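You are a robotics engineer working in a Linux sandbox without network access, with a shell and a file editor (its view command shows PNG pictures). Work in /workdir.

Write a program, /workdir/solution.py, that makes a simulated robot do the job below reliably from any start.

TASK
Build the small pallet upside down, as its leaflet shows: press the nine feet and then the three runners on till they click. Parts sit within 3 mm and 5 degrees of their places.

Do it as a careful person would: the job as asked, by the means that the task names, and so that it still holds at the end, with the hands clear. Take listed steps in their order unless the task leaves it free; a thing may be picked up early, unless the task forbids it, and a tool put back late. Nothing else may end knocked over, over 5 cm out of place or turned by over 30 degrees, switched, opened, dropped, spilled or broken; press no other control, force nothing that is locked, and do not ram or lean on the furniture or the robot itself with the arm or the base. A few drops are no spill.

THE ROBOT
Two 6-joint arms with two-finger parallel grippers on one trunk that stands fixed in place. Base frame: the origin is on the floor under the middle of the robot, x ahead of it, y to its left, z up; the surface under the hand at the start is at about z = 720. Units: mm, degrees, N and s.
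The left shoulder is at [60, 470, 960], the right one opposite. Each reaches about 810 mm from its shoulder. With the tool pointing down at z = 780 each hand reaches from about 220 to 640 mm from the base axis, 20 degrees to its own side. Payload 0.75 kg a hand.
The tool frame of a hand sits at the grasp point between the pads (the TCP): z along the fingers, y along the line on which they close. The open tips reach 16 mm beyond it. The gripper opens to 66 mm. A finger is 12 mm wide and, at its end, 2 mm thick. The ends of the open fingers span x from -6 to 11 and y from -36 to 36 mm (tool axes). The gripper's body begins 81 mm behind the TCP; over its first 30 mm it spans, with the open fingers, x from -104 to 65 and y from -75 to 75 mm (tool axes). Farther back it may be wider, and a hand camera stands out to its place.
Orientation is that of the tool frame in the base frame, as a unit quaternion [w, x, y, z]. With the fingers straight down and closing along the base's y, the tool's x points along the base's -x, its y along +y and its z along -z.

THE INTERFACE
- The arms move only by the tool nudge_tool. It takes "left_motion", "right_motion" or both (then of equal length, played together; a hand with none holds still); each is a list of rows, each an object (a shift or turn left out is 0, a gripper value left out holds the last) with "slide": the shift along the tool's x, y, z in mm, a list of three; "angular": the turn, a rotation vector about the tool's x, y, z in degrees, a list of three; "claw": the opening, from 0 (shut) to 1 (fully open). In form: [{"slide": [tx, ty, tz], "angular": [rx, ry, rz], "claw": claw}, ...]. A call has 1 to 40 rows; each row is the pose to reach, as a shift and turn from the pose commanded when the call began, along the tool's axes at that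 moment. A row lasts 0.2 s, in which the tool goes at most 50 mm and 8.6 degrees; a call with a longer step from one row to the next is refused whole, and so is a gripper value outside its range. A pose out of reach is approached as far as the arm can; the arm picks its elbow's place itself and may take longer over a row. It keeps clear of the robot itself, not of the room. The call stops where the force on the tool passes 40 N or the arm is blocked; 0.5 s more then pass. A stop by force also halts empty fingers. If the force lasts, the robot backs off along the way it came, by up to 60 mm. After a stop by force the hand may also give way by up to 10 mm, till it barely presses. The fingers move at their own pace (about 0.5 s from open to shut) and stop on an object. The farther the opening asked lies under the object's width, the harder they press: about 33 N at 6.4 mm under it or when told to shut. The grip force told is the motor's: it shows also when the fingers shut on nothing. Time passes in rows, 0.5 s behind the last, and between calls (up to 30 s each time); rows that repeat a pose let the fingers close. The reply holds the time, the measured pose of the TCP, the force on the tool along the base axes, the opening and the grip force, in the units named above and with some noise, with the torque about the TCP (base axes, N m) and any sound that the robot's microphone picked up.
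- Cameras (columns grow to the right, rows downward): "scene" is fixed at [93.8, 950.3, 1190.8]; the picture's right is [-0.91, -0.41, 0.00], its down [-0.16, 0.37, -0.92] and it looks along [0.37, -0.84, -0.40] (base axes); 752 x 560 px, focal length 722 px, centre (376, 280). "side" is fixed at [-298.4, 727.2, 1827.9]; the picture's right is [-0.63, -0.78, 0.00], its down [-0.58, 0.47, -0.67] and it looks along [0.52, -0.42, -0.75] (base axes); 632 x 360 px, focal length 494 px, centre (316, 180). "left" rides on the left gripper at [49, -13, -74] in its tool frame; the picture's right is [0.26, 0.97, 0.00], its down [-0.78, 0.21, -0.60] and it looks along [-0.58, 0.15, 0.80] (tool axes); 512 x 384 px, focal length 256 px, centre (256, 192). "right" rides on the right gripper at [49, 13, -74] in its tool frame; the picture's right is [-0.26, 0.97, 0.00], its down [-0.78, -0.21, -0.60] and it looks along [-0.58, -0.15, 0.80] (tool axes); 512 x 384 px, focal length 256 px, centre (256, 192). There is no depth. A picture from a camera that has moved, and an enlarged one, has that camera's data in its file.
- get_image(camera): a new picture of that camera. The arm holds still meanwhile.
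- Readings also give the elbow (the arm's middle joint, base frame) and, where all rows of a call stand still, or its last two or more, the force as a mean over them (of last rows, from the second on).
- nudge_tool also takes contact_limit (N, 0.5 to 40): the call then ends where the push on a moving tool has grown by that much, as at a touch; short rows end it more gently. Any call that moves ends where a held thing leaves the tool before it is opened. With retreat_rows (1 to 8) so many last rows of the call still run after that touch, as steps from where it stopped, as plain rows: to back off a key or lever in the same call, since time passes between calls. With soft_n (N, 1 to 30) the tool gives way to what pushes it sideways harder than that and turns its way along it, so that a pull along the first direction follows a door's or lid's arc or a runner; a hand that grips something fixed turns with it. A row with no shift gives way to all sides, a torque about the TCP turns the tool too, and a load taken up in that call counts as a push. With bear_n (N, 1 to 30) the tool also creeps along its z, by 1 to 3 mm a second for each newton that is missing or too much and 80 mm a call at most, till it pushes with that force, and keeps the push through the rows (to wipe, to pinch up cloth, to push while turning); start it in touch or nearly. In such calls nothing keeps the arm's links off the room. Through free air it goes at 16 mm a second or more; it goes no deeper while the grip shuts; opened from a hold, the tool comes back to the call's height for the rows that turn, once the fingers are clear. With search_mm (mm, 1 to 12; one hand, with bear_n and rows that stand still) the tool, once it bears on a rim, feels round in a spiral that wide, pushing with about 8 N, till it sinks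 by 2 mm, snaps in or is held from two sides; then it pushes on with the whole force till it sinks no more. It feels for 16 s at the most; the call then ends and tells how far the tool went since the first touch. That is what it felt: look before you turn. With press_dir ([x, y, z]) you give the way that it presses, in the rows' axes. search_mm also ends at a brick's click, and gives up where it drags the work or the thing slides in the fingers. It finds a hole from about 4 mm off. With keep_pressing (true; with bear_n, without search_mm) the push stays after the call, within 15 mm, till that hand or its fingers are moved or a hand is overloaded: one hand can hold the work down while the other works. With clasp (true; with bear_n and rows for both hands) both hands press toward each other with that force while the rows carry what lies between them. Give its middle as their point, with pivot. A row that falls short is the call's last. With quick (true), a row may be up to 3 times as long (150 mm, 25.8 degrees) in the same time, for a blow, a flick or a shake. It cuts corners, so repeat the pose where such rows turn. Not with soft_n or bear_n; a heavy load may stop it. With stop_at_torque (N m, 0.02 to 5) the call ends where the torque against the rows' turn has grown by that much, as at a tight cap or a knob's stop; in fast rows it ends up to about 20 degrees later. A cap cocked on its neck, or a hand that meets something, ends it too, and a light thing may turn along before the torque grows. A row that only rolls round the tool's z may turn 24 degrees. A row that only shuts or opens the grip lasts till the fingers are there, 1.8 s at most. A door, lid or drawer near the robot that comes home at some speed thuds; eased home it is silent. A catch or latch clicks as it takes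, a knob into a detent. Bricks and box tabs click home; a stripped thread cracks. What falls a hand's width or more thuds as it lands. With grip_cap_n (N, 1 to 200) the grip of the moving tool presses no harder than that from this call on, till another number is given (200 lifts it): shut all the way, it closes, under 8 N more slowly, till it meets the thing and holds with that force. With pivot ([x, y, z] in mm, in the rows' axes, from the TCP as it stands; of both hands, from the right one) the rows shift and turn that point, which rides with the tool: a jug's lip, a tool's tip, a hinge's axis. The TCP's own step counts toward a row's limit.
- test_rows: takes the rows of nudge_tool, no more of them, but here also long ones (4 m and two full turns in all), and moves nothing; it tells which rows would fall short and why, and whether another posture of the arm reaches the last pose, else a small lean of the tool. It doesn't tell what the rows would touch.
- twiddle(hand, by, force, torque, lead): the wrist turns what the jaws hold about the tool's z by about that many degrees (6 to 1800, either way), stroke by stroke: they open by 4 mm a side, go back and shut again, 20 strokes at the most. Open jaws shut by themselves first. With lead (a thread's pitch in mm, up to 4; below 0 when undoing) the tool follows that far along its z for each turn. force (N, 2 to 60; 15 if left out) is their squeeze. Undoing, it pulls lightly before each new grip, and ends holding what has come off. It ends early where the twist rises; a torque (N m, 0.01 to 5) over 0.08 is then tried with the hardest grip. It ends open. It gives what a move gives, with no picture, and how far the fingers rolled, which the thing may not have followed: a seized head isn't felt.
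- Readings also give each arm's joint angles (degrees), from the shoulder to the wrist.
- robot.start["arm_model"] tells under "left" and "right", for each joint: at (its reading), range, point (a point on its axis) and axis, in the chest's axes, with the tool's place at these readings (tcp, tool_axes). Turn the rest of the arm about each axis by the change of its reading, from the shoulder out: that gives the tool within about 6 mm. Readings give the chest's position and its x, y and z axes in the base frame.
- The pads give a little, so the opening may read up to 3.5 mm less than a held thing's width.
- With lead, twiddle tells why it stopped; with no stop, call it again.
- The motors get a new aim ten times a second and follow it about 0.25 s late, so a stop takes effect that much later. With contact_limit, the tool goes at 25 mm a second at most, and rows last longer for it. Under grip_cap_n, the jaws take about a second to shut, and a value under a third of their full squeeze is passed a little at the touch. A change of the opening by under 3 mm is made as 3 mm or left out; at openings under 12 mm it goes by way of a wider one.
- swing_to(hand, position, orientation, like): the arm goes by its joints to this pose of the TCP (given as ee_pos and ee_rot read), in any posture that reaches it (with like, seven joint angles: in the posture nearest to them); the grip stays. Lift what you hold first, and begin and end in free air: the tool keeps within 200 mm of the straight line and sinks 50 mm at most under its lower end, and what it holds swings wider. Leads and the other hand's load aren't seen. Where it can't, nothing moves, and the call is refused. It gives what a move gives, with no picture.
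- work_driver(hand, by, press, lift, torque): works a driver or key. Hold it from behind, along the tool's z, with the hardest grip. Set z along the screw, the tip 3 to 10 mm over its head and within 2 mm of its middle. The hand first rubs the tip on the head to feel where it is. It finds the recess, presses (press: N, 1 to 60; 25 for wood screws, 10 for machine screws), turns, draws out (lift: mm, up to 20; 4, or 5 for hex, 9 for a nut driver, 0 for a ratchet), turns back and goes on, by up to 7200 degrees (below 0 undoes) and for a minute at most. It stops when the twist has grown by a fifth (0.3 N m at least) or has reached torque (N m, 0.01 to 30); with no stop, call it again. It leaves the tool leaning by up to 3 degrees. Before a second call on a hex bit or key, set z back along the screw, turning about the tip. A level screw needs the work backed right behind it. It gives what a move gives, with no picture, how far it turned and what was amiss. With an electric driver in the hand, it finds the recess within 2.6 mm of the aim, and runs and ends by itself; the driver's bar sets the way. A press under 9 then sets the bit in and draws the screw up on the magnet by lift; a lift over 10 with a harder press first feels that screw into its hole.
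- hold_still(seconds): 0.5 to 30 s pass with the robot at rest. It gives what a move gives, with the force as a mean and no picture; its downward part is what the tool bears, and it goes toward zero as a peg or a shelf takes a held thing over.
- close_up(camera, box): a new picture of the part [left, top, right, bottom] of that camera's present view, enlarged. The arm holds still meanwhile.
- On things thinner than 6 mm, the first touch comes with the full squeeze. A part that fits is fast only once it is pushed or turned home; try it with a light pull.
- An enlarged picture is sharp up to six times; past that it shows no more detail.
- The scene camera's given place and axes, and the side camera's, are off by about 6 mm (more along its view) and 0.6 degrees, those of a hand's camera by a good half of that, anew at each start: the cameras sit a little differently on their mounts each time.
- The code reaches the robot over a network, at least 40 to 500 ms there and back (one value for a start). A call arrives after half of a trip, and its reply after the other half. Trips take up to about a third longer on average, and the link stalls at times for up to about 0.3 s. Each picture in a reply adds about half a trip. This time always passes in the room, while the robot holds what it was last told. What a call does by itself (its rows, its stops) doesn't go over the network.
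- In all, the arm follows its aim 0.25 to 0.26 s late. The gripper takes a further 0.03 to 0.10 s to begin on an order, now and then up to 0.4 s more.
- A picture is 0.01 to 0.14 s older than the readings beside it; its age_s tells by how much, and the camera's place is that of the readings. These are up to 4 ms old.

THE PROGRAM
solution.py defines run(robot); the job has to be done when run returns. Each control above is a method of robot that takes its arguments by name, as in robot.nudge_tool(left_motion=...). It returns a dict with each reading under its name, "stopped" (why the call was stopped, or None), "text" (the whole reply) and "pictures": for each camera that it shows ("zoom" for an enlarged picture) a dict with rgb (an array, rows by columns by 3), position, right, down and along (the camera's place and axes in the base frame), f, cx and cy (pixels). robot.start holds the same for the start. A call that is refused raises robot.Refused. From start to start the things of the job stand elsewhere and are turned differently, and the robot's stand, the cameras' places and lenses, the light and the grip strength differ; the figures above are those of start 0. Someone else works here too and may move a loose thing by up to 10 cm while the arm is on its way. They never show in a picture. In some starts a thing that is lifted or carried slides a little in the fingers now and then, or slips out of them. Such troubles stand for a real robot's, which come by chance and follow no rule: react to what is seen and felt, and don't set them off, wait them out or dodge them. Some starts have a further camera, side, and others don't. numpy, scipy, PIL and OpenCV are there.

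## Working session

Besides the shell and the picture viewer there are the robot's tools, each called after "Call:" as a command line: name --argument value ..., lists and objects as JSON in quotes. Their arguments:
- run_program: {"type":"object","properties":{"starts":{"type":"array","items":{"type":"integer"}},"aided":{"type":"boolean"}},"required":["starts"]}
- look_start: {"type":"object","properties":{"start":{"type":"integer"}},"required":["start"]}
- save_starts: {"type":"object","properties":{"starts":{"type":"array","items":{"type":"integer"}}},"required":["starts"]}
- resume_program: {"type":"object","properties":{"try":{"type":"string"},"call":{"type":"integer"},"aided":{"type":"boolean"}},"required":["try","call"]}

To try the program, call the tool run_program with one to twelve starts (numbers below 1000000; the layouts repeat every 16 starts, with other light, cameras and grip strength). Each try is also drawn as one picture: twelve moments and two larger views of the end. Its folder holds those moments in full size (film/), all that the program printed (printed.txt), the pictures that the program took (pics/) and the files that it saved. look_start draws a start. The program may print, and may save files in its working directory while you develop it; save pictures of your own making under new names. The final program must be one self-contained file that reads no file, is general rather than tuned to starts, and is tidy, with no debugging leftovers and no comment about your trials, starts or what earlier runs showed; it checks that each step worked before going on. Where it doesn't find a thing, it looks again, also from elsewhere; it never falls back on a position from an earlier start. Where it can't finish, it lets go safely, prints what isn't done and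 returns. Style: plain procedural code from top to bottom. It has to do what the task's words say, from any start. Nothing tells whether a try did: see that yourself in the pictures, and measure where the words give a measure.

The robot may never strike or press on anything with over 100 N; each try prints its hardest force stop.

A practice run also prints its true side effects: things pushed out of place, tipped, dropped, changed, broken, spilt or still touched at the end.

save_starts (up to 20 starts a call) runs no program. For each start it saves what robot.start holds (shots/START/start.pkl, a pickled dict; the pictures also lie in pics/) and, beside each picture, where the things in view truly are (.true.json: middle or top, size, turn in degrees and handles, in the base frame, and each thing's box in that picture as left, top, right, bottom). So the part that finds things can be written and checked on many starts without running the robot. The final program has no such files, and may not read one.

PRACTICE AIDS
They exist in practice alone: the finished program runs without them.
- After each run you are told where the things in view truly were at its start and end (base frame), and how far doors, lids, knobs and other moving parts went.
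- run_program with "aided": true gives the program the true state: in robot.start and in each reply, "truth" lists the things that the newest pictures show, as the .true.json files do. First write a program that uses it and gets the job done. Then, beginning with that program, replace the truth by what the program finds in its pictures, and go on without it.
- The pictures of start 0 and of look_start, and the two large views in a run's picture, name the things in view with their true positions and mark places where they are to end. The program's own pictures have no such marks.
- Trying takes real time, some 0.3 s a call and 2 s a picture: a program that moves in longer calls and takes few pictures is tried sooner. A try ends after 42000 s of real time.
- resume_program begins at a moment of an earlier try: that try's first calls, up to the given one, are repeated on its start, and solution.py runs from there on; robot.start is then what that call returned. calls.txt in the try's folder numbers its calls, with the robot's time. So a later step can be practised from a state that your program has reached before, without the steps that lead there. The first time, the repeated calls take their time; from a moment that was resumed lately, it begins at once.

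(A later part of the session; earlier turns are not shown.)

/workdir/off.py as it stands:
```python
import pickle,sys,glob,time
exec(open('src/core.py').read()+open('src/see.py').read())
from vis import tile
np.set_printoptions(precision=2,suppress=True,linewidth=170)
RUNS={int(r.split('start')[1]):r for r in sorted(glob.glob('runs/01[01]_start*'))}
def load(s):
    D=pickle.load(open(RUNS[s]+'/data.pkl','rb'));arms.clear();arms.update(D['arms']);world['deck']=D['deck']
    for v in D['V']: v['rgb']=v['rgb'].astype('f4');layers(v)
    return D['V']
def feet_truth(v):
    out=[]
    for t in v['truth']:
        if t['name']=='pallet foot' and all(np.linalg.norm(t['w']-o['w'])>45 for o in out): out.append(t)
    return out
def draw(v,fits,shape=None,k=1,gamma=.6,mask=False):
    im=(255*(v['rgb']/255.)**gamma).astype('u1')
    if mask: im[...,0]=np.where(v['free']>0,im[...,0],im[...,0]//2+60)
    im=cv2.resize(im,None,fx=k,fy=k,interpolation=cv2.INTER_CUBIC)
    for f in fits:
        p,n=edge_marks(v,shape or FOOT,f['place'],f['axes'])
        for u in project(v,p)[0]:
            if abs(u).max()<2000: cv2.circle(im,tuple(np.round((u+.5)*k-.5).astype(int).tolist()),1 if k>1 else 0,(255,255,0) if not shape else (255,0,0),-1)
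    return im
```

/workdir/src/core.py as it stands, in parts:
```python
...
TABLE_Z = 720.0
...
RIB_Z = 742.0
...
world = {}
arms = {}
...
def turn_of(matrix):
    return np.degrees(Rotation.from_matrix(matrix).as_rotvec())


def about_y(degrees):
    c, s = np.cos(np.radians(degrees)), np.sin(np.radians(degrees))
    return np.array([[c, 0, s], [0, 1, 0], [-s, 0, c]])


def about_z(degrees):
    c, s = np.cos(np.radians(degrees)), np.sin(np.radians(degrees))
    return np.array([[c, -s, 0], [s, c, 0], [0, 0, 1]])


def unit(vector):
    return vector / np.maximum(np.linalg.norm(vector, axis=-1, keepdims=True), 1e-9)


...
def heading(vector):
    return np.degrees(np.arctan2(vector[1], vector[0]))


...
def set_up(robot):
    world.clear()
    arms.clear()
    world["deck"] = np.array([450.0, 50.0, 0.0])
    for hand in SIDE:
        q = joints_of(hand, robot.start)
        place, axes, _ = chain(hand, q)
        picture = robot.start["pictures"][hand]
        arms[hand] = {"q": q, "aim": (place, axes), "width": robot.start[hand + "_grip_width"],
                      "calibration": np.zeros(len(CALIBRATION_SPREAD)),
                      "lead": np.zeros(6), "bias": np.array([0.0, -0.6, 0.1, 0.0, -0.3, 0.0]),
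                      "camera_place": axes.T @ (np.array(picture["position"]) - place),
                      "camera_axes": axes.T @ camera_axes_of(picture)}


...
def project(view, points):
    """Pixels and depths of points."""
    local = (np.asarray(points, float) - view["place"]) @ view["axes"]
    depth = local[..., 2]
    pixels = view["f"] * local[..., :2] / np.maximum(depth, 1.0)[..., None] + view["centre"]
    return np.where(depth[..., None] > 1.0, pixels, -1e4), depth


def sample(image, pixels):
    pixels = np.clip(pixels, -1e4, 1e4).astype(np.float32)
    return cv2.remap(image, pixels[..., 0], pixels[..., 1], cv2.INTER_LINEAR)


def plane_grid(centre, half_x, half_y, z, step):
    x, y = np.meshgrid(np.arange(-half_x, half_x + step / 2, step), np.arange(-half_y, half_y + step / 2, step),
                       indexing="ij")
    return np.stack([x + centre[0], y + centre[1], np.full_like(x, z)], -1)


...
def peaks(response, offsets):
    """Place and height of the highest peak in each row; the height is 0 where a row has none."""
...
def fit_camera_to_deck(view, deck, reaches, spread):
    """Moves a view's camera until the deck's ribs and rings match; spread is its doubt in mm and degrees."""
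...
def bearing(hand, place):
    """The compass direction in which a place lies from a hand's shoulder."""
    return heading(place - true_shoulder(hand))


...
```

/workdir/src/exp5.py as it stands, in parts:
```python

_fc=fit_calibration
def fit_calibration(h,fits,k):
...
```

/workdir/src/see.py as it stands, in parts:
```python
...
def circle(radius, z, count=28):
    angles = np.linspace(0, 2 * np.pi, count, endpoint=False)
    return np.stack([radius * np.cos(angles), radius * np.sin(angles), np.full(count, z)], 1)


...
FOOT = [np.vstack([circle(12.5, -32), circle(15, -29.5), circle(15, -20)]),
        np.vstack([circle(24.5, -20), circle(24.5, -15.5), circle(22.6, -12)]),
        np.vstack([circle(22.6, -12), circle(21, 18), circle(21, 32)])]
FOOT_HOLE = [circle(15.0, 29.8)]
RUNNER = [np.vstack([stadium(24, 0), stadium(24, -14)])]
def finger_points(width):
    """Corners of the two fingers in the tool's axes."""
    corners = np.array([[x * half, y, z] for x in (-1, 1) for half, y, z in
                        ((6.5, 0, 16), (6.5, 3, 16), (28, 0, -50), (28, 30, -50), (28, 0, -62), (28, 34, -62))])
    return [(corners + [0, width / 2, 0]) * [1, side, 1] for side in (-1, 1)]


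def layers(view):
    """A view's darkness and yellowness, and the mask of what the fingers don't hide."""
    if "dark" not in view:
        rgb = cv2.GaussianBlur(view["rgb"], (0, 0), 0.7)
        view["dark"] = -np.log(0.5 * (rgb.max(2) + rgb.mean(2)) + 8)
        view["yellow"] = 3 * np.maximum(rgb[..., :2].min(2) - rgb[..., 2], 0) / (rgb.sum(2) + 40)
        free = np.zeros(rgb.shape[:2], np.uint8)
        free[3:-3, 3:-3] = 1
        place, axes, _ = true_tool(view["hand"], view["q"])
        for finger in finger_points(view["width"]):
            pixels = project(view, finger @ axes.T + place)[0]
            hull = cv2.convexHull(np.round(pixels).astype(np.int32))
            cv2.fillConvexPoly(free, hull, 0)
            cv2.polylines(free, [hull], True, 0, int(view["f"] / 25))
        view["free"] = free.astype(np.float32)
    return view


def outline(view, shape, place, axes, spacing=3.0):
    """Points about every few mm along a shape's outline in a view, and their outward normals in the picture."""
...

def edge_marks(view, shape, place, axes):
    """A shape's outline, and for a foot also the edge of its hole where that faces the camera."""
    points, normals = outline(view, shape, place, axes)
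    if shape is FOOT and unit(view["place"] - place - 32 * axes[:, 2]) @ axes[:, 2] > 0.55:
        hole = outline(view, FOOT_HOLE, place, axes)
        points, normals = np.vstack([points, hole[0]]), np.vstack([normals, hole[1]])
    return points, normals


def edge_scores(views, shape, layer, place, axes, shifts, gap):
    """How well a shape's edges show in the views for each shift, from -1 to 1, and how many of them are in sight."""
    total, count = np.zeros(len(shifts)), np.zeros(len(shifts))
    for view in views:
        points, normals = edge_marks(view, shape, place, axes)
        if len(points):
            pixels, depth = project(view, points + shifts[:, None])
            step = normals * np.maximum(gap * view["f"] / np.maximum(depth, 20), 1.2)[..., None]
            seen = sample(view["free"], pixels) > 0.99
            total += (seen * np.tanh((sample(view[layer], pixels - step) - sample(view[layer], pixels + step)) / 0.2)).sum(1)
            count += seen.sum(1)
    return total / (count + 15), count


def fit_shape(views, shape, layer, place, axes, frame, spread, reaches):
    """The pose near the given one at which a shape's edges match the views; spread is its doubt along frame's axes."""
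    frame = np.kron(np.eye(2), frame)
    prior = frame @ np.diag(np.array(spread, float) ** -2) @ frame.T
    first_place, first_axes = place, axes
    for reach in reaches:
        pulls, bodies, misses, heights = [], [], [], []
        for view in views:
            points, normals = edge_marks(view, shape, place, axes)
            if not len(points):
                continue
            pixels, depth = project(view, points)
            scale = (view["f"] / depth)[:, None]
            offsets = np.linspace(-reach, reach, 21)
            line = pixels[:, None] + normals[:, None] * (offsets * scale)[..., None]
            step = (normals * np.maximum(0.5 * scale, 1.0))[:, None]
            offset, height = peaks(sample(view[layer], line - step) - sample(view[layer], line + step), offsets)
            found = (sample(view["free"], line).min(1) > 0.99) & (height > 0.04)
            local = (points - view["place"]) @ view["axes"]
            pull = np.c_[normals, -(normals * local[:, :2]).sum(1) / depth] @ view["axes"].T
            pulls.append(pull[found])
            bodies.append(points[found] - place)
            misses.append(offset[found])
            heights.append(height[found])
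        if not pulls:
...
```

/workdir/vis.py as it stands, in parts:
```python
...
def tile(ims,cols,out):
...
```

View /workdir/v/a.png

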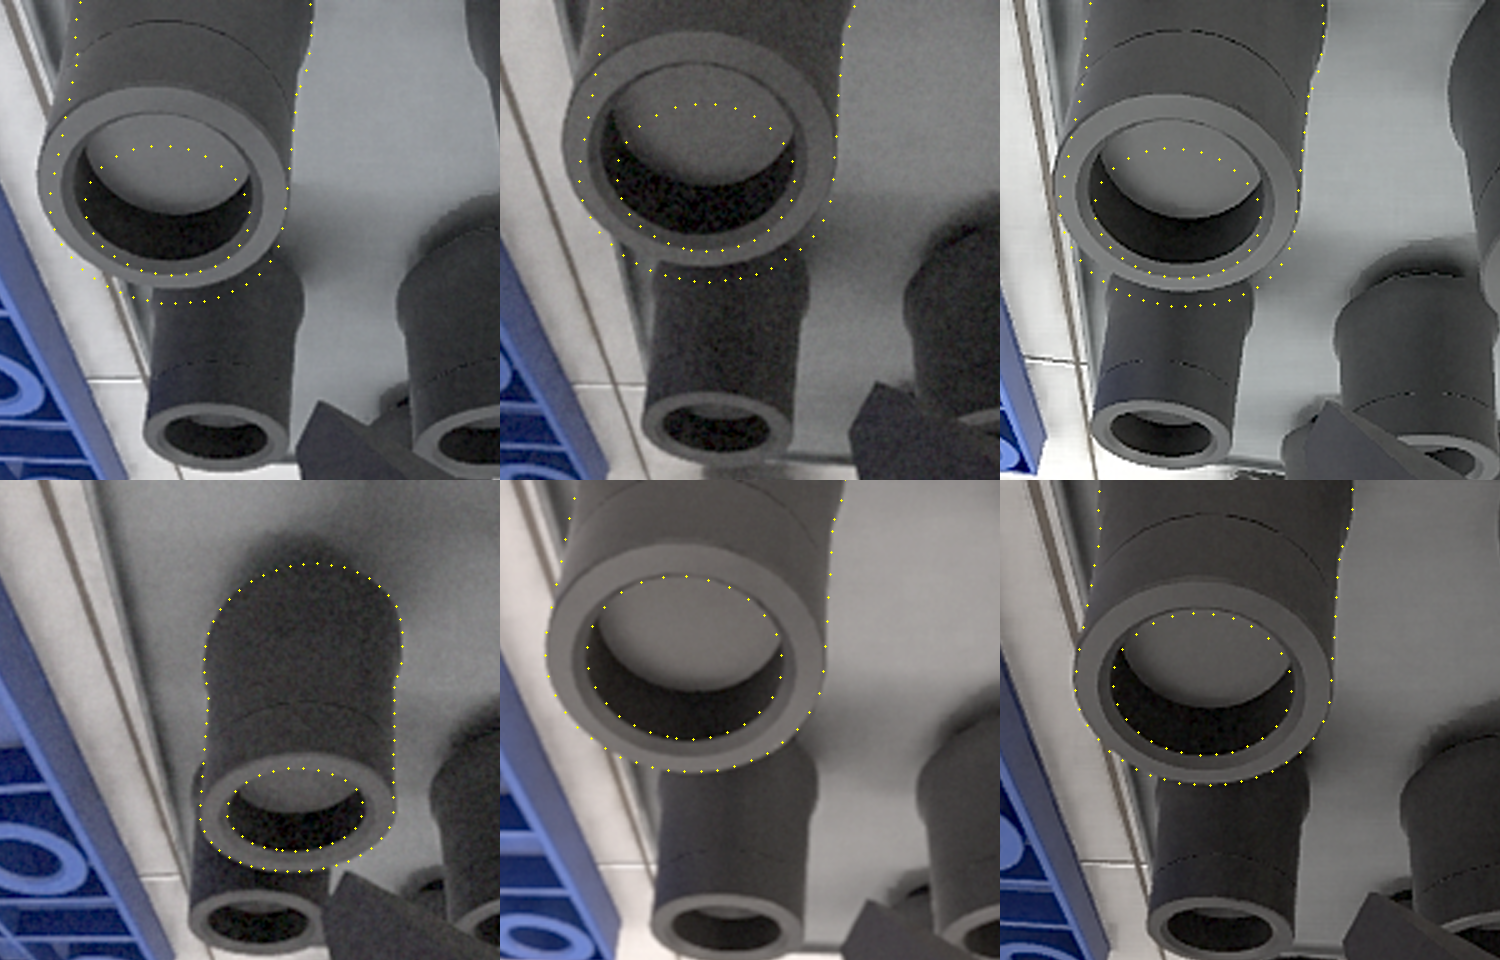

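```bash
cd /workdir && python3 - <<'E'
s=open('src/see.py').read()
a=s.index('def edge_marks');b=s.index('def fit_shape')
s=s[:a]+'''def edge_marks(view, shape, place, axes):
    """A shape's edges in a view, with signs: 1 where the layer is higher inside, -1 where lower, 0 where either."""
    points, normals = outline(view, shape, place, axes)
    marks = [(points, normals, np.ones(len(points)))]
    if shape is FOOT and unit(view["place"] - place - 32 * axes[:, 2]) @ axes[:, 2] > 0.4:
        lit = axes[2, 2] > 0.7
        marks[0][2][lit & ((points - place) @ axes[:, 2] > 31)] = 0
        for ring, sign in ((FOOT_HOLE, 1), (FOOT_TOP, -1))[:1 + int(lit)]:
            points, normals = outline(view, ring, place, axes)
            outward = unit((points - place) @ axes[:, :2]) @ axes[:, :2].T
            shown = sign * (outward * unit(view["place"] - points)).sum(1) < -0.05
            marks.append((points[shown], normals[shown], np.full(shown.sum(), sign)))
    return [np.concatenate(column) for column in zip(*marks)]


def edge_steps(image, pixels, step, signs):
    rise = sample(image, pixels - step) - sample(image, pixels + step)
    return np.where(signs == 0, np.abs(rise) - 0.05, signs * rise)


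def edge_scores(views, shape, layer, place, axes, shifts, gap):
    """How well a shape's edges show in the views for each shift, from -1 to 1, and how many of them are in sight."""
    total, count = np.zeros(len(shifts)), np.zeros(len(shifts))
    for view in views:
        points, normals, signs = edge_marks(view, shape, place, axes)
        if len(points):
            pixels, depth = project(view, points + shifts[:, None])
            step = normals * np.maximum(gap * view["f"] / np.maximum(depth, 20), 1.2)[..., None]
            seen = sample(view["free"], pixels) > 0.99
            total += (seen * np.tanh(edge_steps(view[layer], pixels, step, signs) / 0.15)).sum(1)
            count += seen.sum(1)
    return total / (count + 15), count


'''+s[b:]
s=s.replace('''            points, normals = edge_marks(view, shape, place, axes)
            if not''','''            points, normals, signs = edge_marks(view, shape, place, axes)
            if not''')
s=s.replace('peaks(sample(view[layer], line - step) - sample(view[layer], line + step), offsets)','peaks(edge_steps(view[layer], line, step, signs[:, None]), offsets)')
s=s.replace('FOOT_HOLE = [circle(15.0, 29.8)]','FOOT_TOP = [circle(21, 32)]\nFOOT_HOLE = [circle(15, 29.8)]')
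s=s.replace('3 * np.maximum(rgb[..., :2].min(2) - rgb[..., 2], 0) / (rgb.sum(2) + 40)','4 * np.maximum(rgb[..., :2].min(2) - rgb[..., 2], 0) / (rgb.sum(2) + 200)')
s=s.replace('(28, 0, -50), (28, 30, -50), (28, 0, -62), (28, 34, -62)','(26, 1, -50), (26, 30, -50), (26, 1, -62), (26, 34, -62)')
open('src/see.py','w').write(s)
o=open('off.py').read().replace('p,n=edge_marks','p,n,_=edge_marks');open('off.py','w').write(o)
E
cat > t1.py <<'E'
exec(open('off.py').read())
g=np.array([[x,y,0.] for x in np.arange(-12,12.1,2) for y in np.arange(-12,12.1,2)])
C=[]
for s in RUNS:
    V=load(s);out=[];A=dict(arms)
    for v in V[6:9]:
        t=min([t for t in feet_truth(v) if t['tilt']==0],key=lambda t:np.linalg.norm((t['w']-v['tool'][0])[:2]))
        sc,c=edge_scores([v],FOOT,'dark',t['w'],np.eye(3),g,2.)
        f=fit_shape([v],FOOT,'dark',t['w']+g[sc.argmax()],np.eye(3),np.eye(3),(10,10,2,.3,.3,.01),(3,2,1.5))
        out.append(f"{(f['place']-t['w']).round(1)} {f['score']:.2f}")
        if v is not V[6]: C.append((v,f))
    print(s,*out)
def mk(p):
    global FOOT,FOOT_TOP,FOOT_HOLE
    rt,rf,zf,rc,zc,rh,zh,zt=p
    FOOT=[np.vstack([circle(12.5,-32),circle(15,-29.5),circle(15,-20)]),np.vstack([circle(rf,-20),circle(rf,zf),circle(rc,zc)]),np.vstack([circle(rc,zc),circle(rt,18),circle(rt,zt)])]
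    FOOT_TOP=[circle(rt,zt)];FOOT_HOLE=[circle(rh,zh)]
def ev(p):
    mk(p);F=[fit_shape([v],FOOT,'dark',np.r_[f['place'][:2],756],np.eye(3),np.eye(3),(10,10,.01,.01,.01,.01),(1.5,1)) for v,f in C]
    return np.mean([edge_scores([v],FOOT,'dark',f['place'],f['axes'],np.zeros((1,3)),.4)[0][0] for f,(v,_) in zip(F,C)])
p=np.array([21,24.5,-15.5,22.6,-12,15,29.8,32.]);best=ev(p);print(best)
for it in range(3):
    for j,d in ((0,.2),(1,.2),(2,1),(3,.3),(4,1),(5,.2),(6,.5)):
        for sg in (1,-1):
            q=p.copy();q[j]+=sg*d;e=ev(q)
            if e>best: best,p=e,q;break
print(best,p)
E
python3 t1.py
```

```text
1 [-2.7 -0.3  1. ] 0.70 [-2.8 -0.3  1.5] 0.81 [-2.8  0.3  1.3] 0.51
12 [0.  0.3 1.3] 0.64 [0.7 0.  1.3] 0.75 [ 1.5 -0.1  1.6] 0.60
0 [-2.7  0.7  1.4] 0.67 [-2.   1.2  1.1] 0.78 [-2.5  1.9  1.1] 0.54
10 [0.9 1.5 1.6] 0.72 [ 1.1 -0.3  1.1] 0.74 [ 2.1 -0.9  0.9] 0.60
11 [-2.2 -0.5  1.5] 0.69 [-1.4  0.2  1.4] 0.78 [-2.1  0.8  1.8] 0.78
14 [6.4 7.8 0.4] 0.75 [0.4 1.4 0.7] 0.62 [1.2 1.4 0.8] 0.57
15 [ 1.  -0.6  1.9] 0.70 [1.9 0.1 1. ] 0.75 [ 2.7 -0.4  1.3] 0.75
4 [-2.6 -1.7  1.5] 0.67 [-1.5 -0.3  1.3] 0.71 [-1.5  0.1  1.5] 0.54
5 [-1.2 -2.   2. ] 0.62 [0.  0.1 1.1] 0.71 [0.1 0.  1.4] 0.54
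6 [-0.9  0.6  1.8] 0.64 [-0.2  0.4  0.9] 0.78 [1.  0.7 1.2] 0.57
7 [1.8 0.8 1.5] 0.73 [1.8 0.4 1.2] 0.78 [ 2.8 -0.1  1.6] 0.50
9 [-2.5 -0.9  1.3] 0.65 [-1.9  0.1  1.3] 0.78 [-2.8  0.5  1.5] 0.54
0.6776470446041966
0.6975248887932732 [ 21.   24.5 -18.5  21.7  -9.   15.4  29.8  32. ]
```

```bash
cd /workdir && sed -i 's/circle(24.5, -15.5), circle(22.6, -12)/circle(24.5, -17.5), circle(22, -10.5)/; s/np.vstack(\[circle(22.6, -12), circle(21, 18)/np.vstack([circle(22, -10.5), circle(21, 18)/; s/FOOT_HOLE = \[circle(15, 29.8)\]/FOOT_HOLE = [circle(15.3, 29.8)]/' src/see.py; sed -n 36,46p runs/011_start14/calls.txt; ls runs/011_start14/pics | grep json | sed -n 24,30p; cat > t1.py <<'E'
exec(open('off.py').read())
V=load(14);v=V[6];print(v['q'],arms['left']['calibration'])
for t in feet_truth(v):
    if t['tilt']==0:
        g=np.array([[x,y,0.] for x in np.arange(-20,20.1,2) for y in np.arange(-20,20.1,2)])
        sc,c=edge_scores([v],FOOT,'dark',t['w'],np.eye(3),g,2.)
        f=fit_shape([v],FOOT,'dark',t['w']+g[sc.argmax()],np.eye(3),np.eye(3),(10,10,2,.3,.3,.01),(3,2,1.5))
        if f['score']>.4: print(t['centre'],f['place']-t['w'],f['score'])
f=fit_camera_to_deck(v,world['deck'],(9,9,6,4,2.5,2),(30,8));print(f['place']-v['place'],turn_of(f['axes']@v['axes'].T),f['matches'],f['share'])
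import json
for p in sorted(glob.glob('runs/011_start14/pics/*left.json'))[14:19]:
    d=json.load(open(p));print(p,d.get('age_s'),d['position'])
E
python3 t1.py
```

```text
36 51.9 s get_image
37 52.0 s get_image
38 55.2 s nudge_tool
39 55.3 s get_image
40 55.5 s get_image
41 57.7 s nudge_tool
42 57.8 s get_image
43 58.0 s get_image
44 60.8 s nudge_tool
45 60.9 s get_image
46 61.1 s get_image
041_scene.json
042_left.json
044_scene.json
045_left.json
047_scene.json
048_left.json
050_scene.json
[ 27.1   -3.23 152.61 -10.99  -2.71   6.4 ] [ 0.   -0.29 -0.24  5.23  3.29 -0.91  2.83 -2.12 -7.91 -0.04  0.01  0.04 -0.   -0.   -0.48 -0.31  0.41 -0.3 ]
[338.0, 424.0, 756.0] [ 4.15  7.   -0.32] 0.6843593803065741
[369.0, 357.0, 756.0] [6.21 7.9  0.49] 0.7789671255300394
[429.0, 496.0, 756.0] [ 0.6   8.22 -0.01] 0.524626743504678
[426.0, 420.0, 756.0] [ 3.59  9.26 -1.33] 0.5325117081741627
[422.0, 344.0, 756.0] [ 2.94 10.72  1.13] 0.5484101311755036
[517.0, 492.0, 756.0] [-1.74  8.93 -0.1 ] 0.47487342481489103
[  1.23 -12.49  -8.62] [-0.53 -0.93  1.57] 51 0.2318181818181818
runs/011_start14/pics/039_left.json 0.034 [496.3, 297.5, 1002.1]
runs/011_start14/pics/042_left.json 0.052 [504.3, 443.6, 1011.7]
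runs/011_start14/pics/045_left.json 0.042 [254.1, 359.5, 873.2]
runs/011_start14/pics/048_left.json 0.048 [350.0, 347.7, 885.5]
runs/011_start14/pics/051_left.json 0.031 [453.4, 468.4, 891.0]
```

```bash
cd /workdir && cat >> src/see.py <<'E'


def shifts_within(span, step):
    shifts = plane_grid((0, 0), span, span, 0.0, step).reshape(-1, 3)
    return shifts[np.linalg.norm(shifts, axis=1) <= span + 0.1]


# ---------------------------------------------------------------- finding feet

def is_standing(foot):
    return foot["axes"][2, 2] > 0.95


def floor_under(place):
    """The height of what a loose part rests on there."""
    x, y = (place[:2] - world["deck"][:2]) @ about_z(world["deck"][2])[:2, :2]
    return RIB_Z if abs(x) < 150 and abs(y) < 200 else TABLE_Z + 2


def refit_foot(views, foot, reaches=(3, 2, 1.5)):
    if is_standing(foot):
        return fit_shape(views, FOOT, "dark", foot["place"], np.eye(3), np.eye(3), (10, 10, 2, 0.01, 0.01, 0.01), reaches)
    frame = about_z(heading(foot["axes"][:, 2]))
    return fit_shape(views, FOOT, "dark", foot["place"], foot["axes"], frame, (10, 10, 2, 0.01, 3, 10), reaches)


def match_foot(views, place, attitudes, span):
    """The best match of a foot in one of these attitudes within span of a place."""
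    shifts, tries = shifts_within(span, 3.0), []
    for axes in attitudes:
        scores = edge_scores(views, FOOT, "dark", place, axes, shifts, 2.2)[0]
        tries.append((scores.max(), len(tries), {"place": place + shifts[scores.argmax()], "axes": axes}))
    fits = [refit_foot(views, foot, (4, 3, 2, 1.5)) for _, _, foot in sorted(tries, reverse=True)[:4]]
    return max(fits, key=lambda fit: fit["score"])


def dark_spots(views, centre, half_x, half_y):
    """Places where the views agree on something dark and foot-sized, the plainest first."""
    step = 4.0
    grid = plane_grid(centre, half_x, half_y, 755.0, step)
    total, count = np.zeros(grid.shape[:2], np.float32), np.zeros(grid.shape[:2], np.float32)
    for view in views:
        pixels = project(view, grid)[0]
        free, dark = sample(view["free"], pixels), sample(view["dark"], pixels)
        near, wide = [cv2.GaussianBlur(np.dstack([free * dark, free]), (0, 0), blur / step) for blur in (10, 32)]
        steep = unit(view["place"] - grid)[..., 2].astype(np.float32)
        weight = np.maximum(near[..., 1] - 0.6, 0) * steep ** 4
        total += weight * np.minimum(near[..., 0] / (near[..., 1] + 1e-4) - wide[..., 0] / (wide[..., 1] + 1e-4), 0.5)
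        count += weight
    strength = cv2.GaussianBlur(total / (count + 0.02), (0, 0), 1.0)
    i, j = np.nonzero((strength >= cv2.dilate(strength, np.ones((7, 7), np.uint8))) & (strength > 0.08))
    return grid[i, j][np.argsort(-strength[i, j])][:40]


def find_feet(views, centre, half_x, half_y):
    """All feet that the views show in an area."""
    found = []
    for spot in dark_spots(views, centre, half_x, half_y):
        if any(foot["score"] > 0.5 and np.linalg.norm((foot["place"] - spot)[:2]) < 28 for foot in found):
            continue
        near = [view for view in views if sample(view["free"], project(view, spot + shifts_within(30, 15)[None])[0]).mean() > 0.3]
        if not near:
            continue
        floor = floor_under(spot)
        foot = match_foot(near, np.r_[spot[:2], floor + (23 if floor == RIB_Z else 34)], [np.eye(3)], 21)
        if foot["score"] < 0.55:
            attitudes = [about_z(yaw) @ about_y(93) for yaw in range(0, 360, 15)]
            foot = max(foot, match_foot(near, np.r_[spot[:2], floor + 23], attitudes, 15), key=lambda fit: fit["score"])
        found.append(foot)
    feet = []
    for foot in sorted(found, key=lambda foot: -foot["score"]):
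        if foot["score"] > FOOT_SCORE and all(np.linalg.norm((foot["place"] - other["place"])[:2]) > 38 for other in feet):
            feet.append(foot)
    return feet
E
sed -i 's/^FOOT_TOP = /FOOT_SCORE = 0.2\nFOOT_TOP = /' src/see.py
cat > t2.py <<'E'
exec(open('off.py').read())
ims=[];LY={}
for s in RUNS:
    V=load(s);t0=time.time();d=world['deck']
    F=find_feet(V[:6],d[:2]+[50,370],300,250);T=feet_truth(V[0]);line=[];false=[];got=set()
    for f in F:
        k=int(np.argmin([np.linalg.norm(f['place']-t['w']) for t in T]));e=np.linalg.norm(f['place']-T[k]['w'])
        if e<12 and is_standing(f)==(T[k]['tilt']==0):
            got.add(k)
            if is_standing(f): line.append(f"{f['score']:.2f}")
            else: line.append(f"[L {f['place'].round(0)} peg {heading(-f['axes'][:,2]):.0f} b{bearing('left',f['place']):.0f} {f['score']:.2f} e{e:.0f}]")
        else: false.append(f"{'S' if is_standing(f) else 'L'}{f['place'][:2].round(0)}{f['score']:.2f}/{f['count']:.0f}")
    print(s,f'{time.time()-t0:.1f}s',*line,'MISSED',[T[k]['centre'] for k in range(len(T)) if k not in got],'FALSE',*false[:3])
    LY[s]=F
pickle.dump(LY,open('found.pkl','wb'))
E
python3 t2.py
```

```text
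1 1.9s [L [268. 513. 743.] peg 92 b12 0.90 e4] [L [600. 419. 744.] peg -115 b-5 0.85 e3] 0.84 0.81 0.80 0.79 0.78 0.75 0.70 MISSED [] FALSE L[434. 246.]0.46/127 L[346. 263.]0.45/85 L[411. 198.]0.45/102
12 3.0s 0.85 0.85 0.83 0.82 0.82 0.80 0.74 [L [566. 340. 748.] peg -138 b-14 0.70 e2] MISSED [[698.0, 191.0, 743.0]] FALSE L[684. 206.]0.63/275 S[364. 158.]0.59/64 L[266. 321.]0.49/104
0 2.8s [L [619. 448. 744.] peg -26 b-2 0.93 e2] 0.83 0.82 0.79 0.78 0.78 0.78 0.75 0.74 MISSED [] FALSE L[307. 204.]0.52/80 S[272. 266.]0.48/72 L[379. 254.]0.47/123
10 3.4s 0.87 0.82 0.80 0.80 0.78 0.77 [L [709. 364. 745.] peg -163 b-9 0.63 e9] MISSED [[442.0, 396.0, 756.0], [442.0, 244.0, 756.0]] FALSE S[381. 164.]0.59/66 L[518. 103.]0.50/103 L[406. 248.]0.48/104
11 3.7s [L [647. 293. 744.] peg -47 b-17 0.86 e2] 0.85 0.82 0.82 0.81 0.80 0.79 0.78 [L [583. 398. 748.] peg 7 b-8 0.78 e3] MISSED [] FALSE S[336. 152.]0.64/75 L[439. 152.]0.51/123 L[370.  92.]0.49/113
14 2.5s [L [597. 361. 742.] peg 137 b-11 0.92 e2] 0.83 0.81 0.78 0.76 0.76 0.76 0.75 0.74 MISSED [] FALSE L[335. 190.]0.53/68 L[408. 238.]0.51/118 L[298. 262.]0.49/95
15 2.1s [L [653. 366. 743.] peg -121 b-10 0.91 e4] 0.81 0.81 0.76 0.76 0.76 0.75 0.74 [L [587. 499. 749.] peg -118 b3 0.66 e4] MISSED [] FALSE L[252. 287.]0.42/48 L[369. 293.]0.39/85 L[444. 212.]0.38/87
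4 2.2s 0.86 0.84 0.84 0.83 0.80 0.79 0.79 [L [622. 340. 746.] peg -153 b-13 0.76 e10] 0.70 MISSED [] FALSE S[314. 259.]0.56/71 L[422. 252.]0.46/119 L[470. 266.]0.41/121
5 2.7s [L [605. 375. 743.] peg 99 b-10 0.87 e1] 0.83 0.80 0.78 0.78 0.77 0.74 0.64 MISSED [[516.0, 476.0, 747.0]] FALSE L[378. 212.]0.47/95 L[446. 273.]0.47/132 L[316. 280.]0.45/92
6 2.6s [L [654. 337. 744.] peg 66 b-13 0.93 e2] 0.83 0.82 0.80 0.79 0.77 0.76 0.73 0.73 MISSED [] FALSE L[357. 226.]0.53/86 L[393. 157.]0.52/72 L[217. 246.]0.47/33
7 2.8s [L [650. 368. 744.] peg 3 b-10 0.91 e2] [L [311. 530. 744.] peg 45 b13 0.90 e2] 0.82 0.81 0.81 0.80 0.79 0.78 0.76 MISSED [] FALSE L[497. 194.]0.50/56 L[470. 243.]0.48/124 L[415. 196.]0.48/77
9 2.9s [L [658. 456. 744.] peg -115 b-1 0.89 e3] 0.85 0.84 0.80 0.79 0.79 0.79 0.78 MISSED [[392.0, 470.0, 756.0]] FALSE L[350. 312.]0.54/65 L[474. 312.]0.48/137 L[382. 476.]0.42/132
```

```bash
cd /workdir && cat > t3.py <<'E'
exec(open('off.py').read())
LY=pickle.load(open('found.pkl','rb'));ims=[]
for s,idx in ((10,(1,2,3,5)),(9,(0,1,2,3)),(5,(2,3,5,4)),(12,(0,1,3,4))):
    V=load(s);d=world['deck'];sp=dark_spots(V[:6],d[:2]+[50,370],300,250)
    for i in idx:
        im=draw(V[i],[f for f in LY[s] if f['score']>.4])
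        for u in project(V[i],sp)[0]:
            if abs(u).max()<2000: cv2.circle(im,tuple(np.round(u).astype(int).tolist()),3,(255,0,0),-1)
        ims.append(im[:300,60:480])
tile(ims,4,'v/a.png')
E
python3 t3.py
```

```text
(no output)
```

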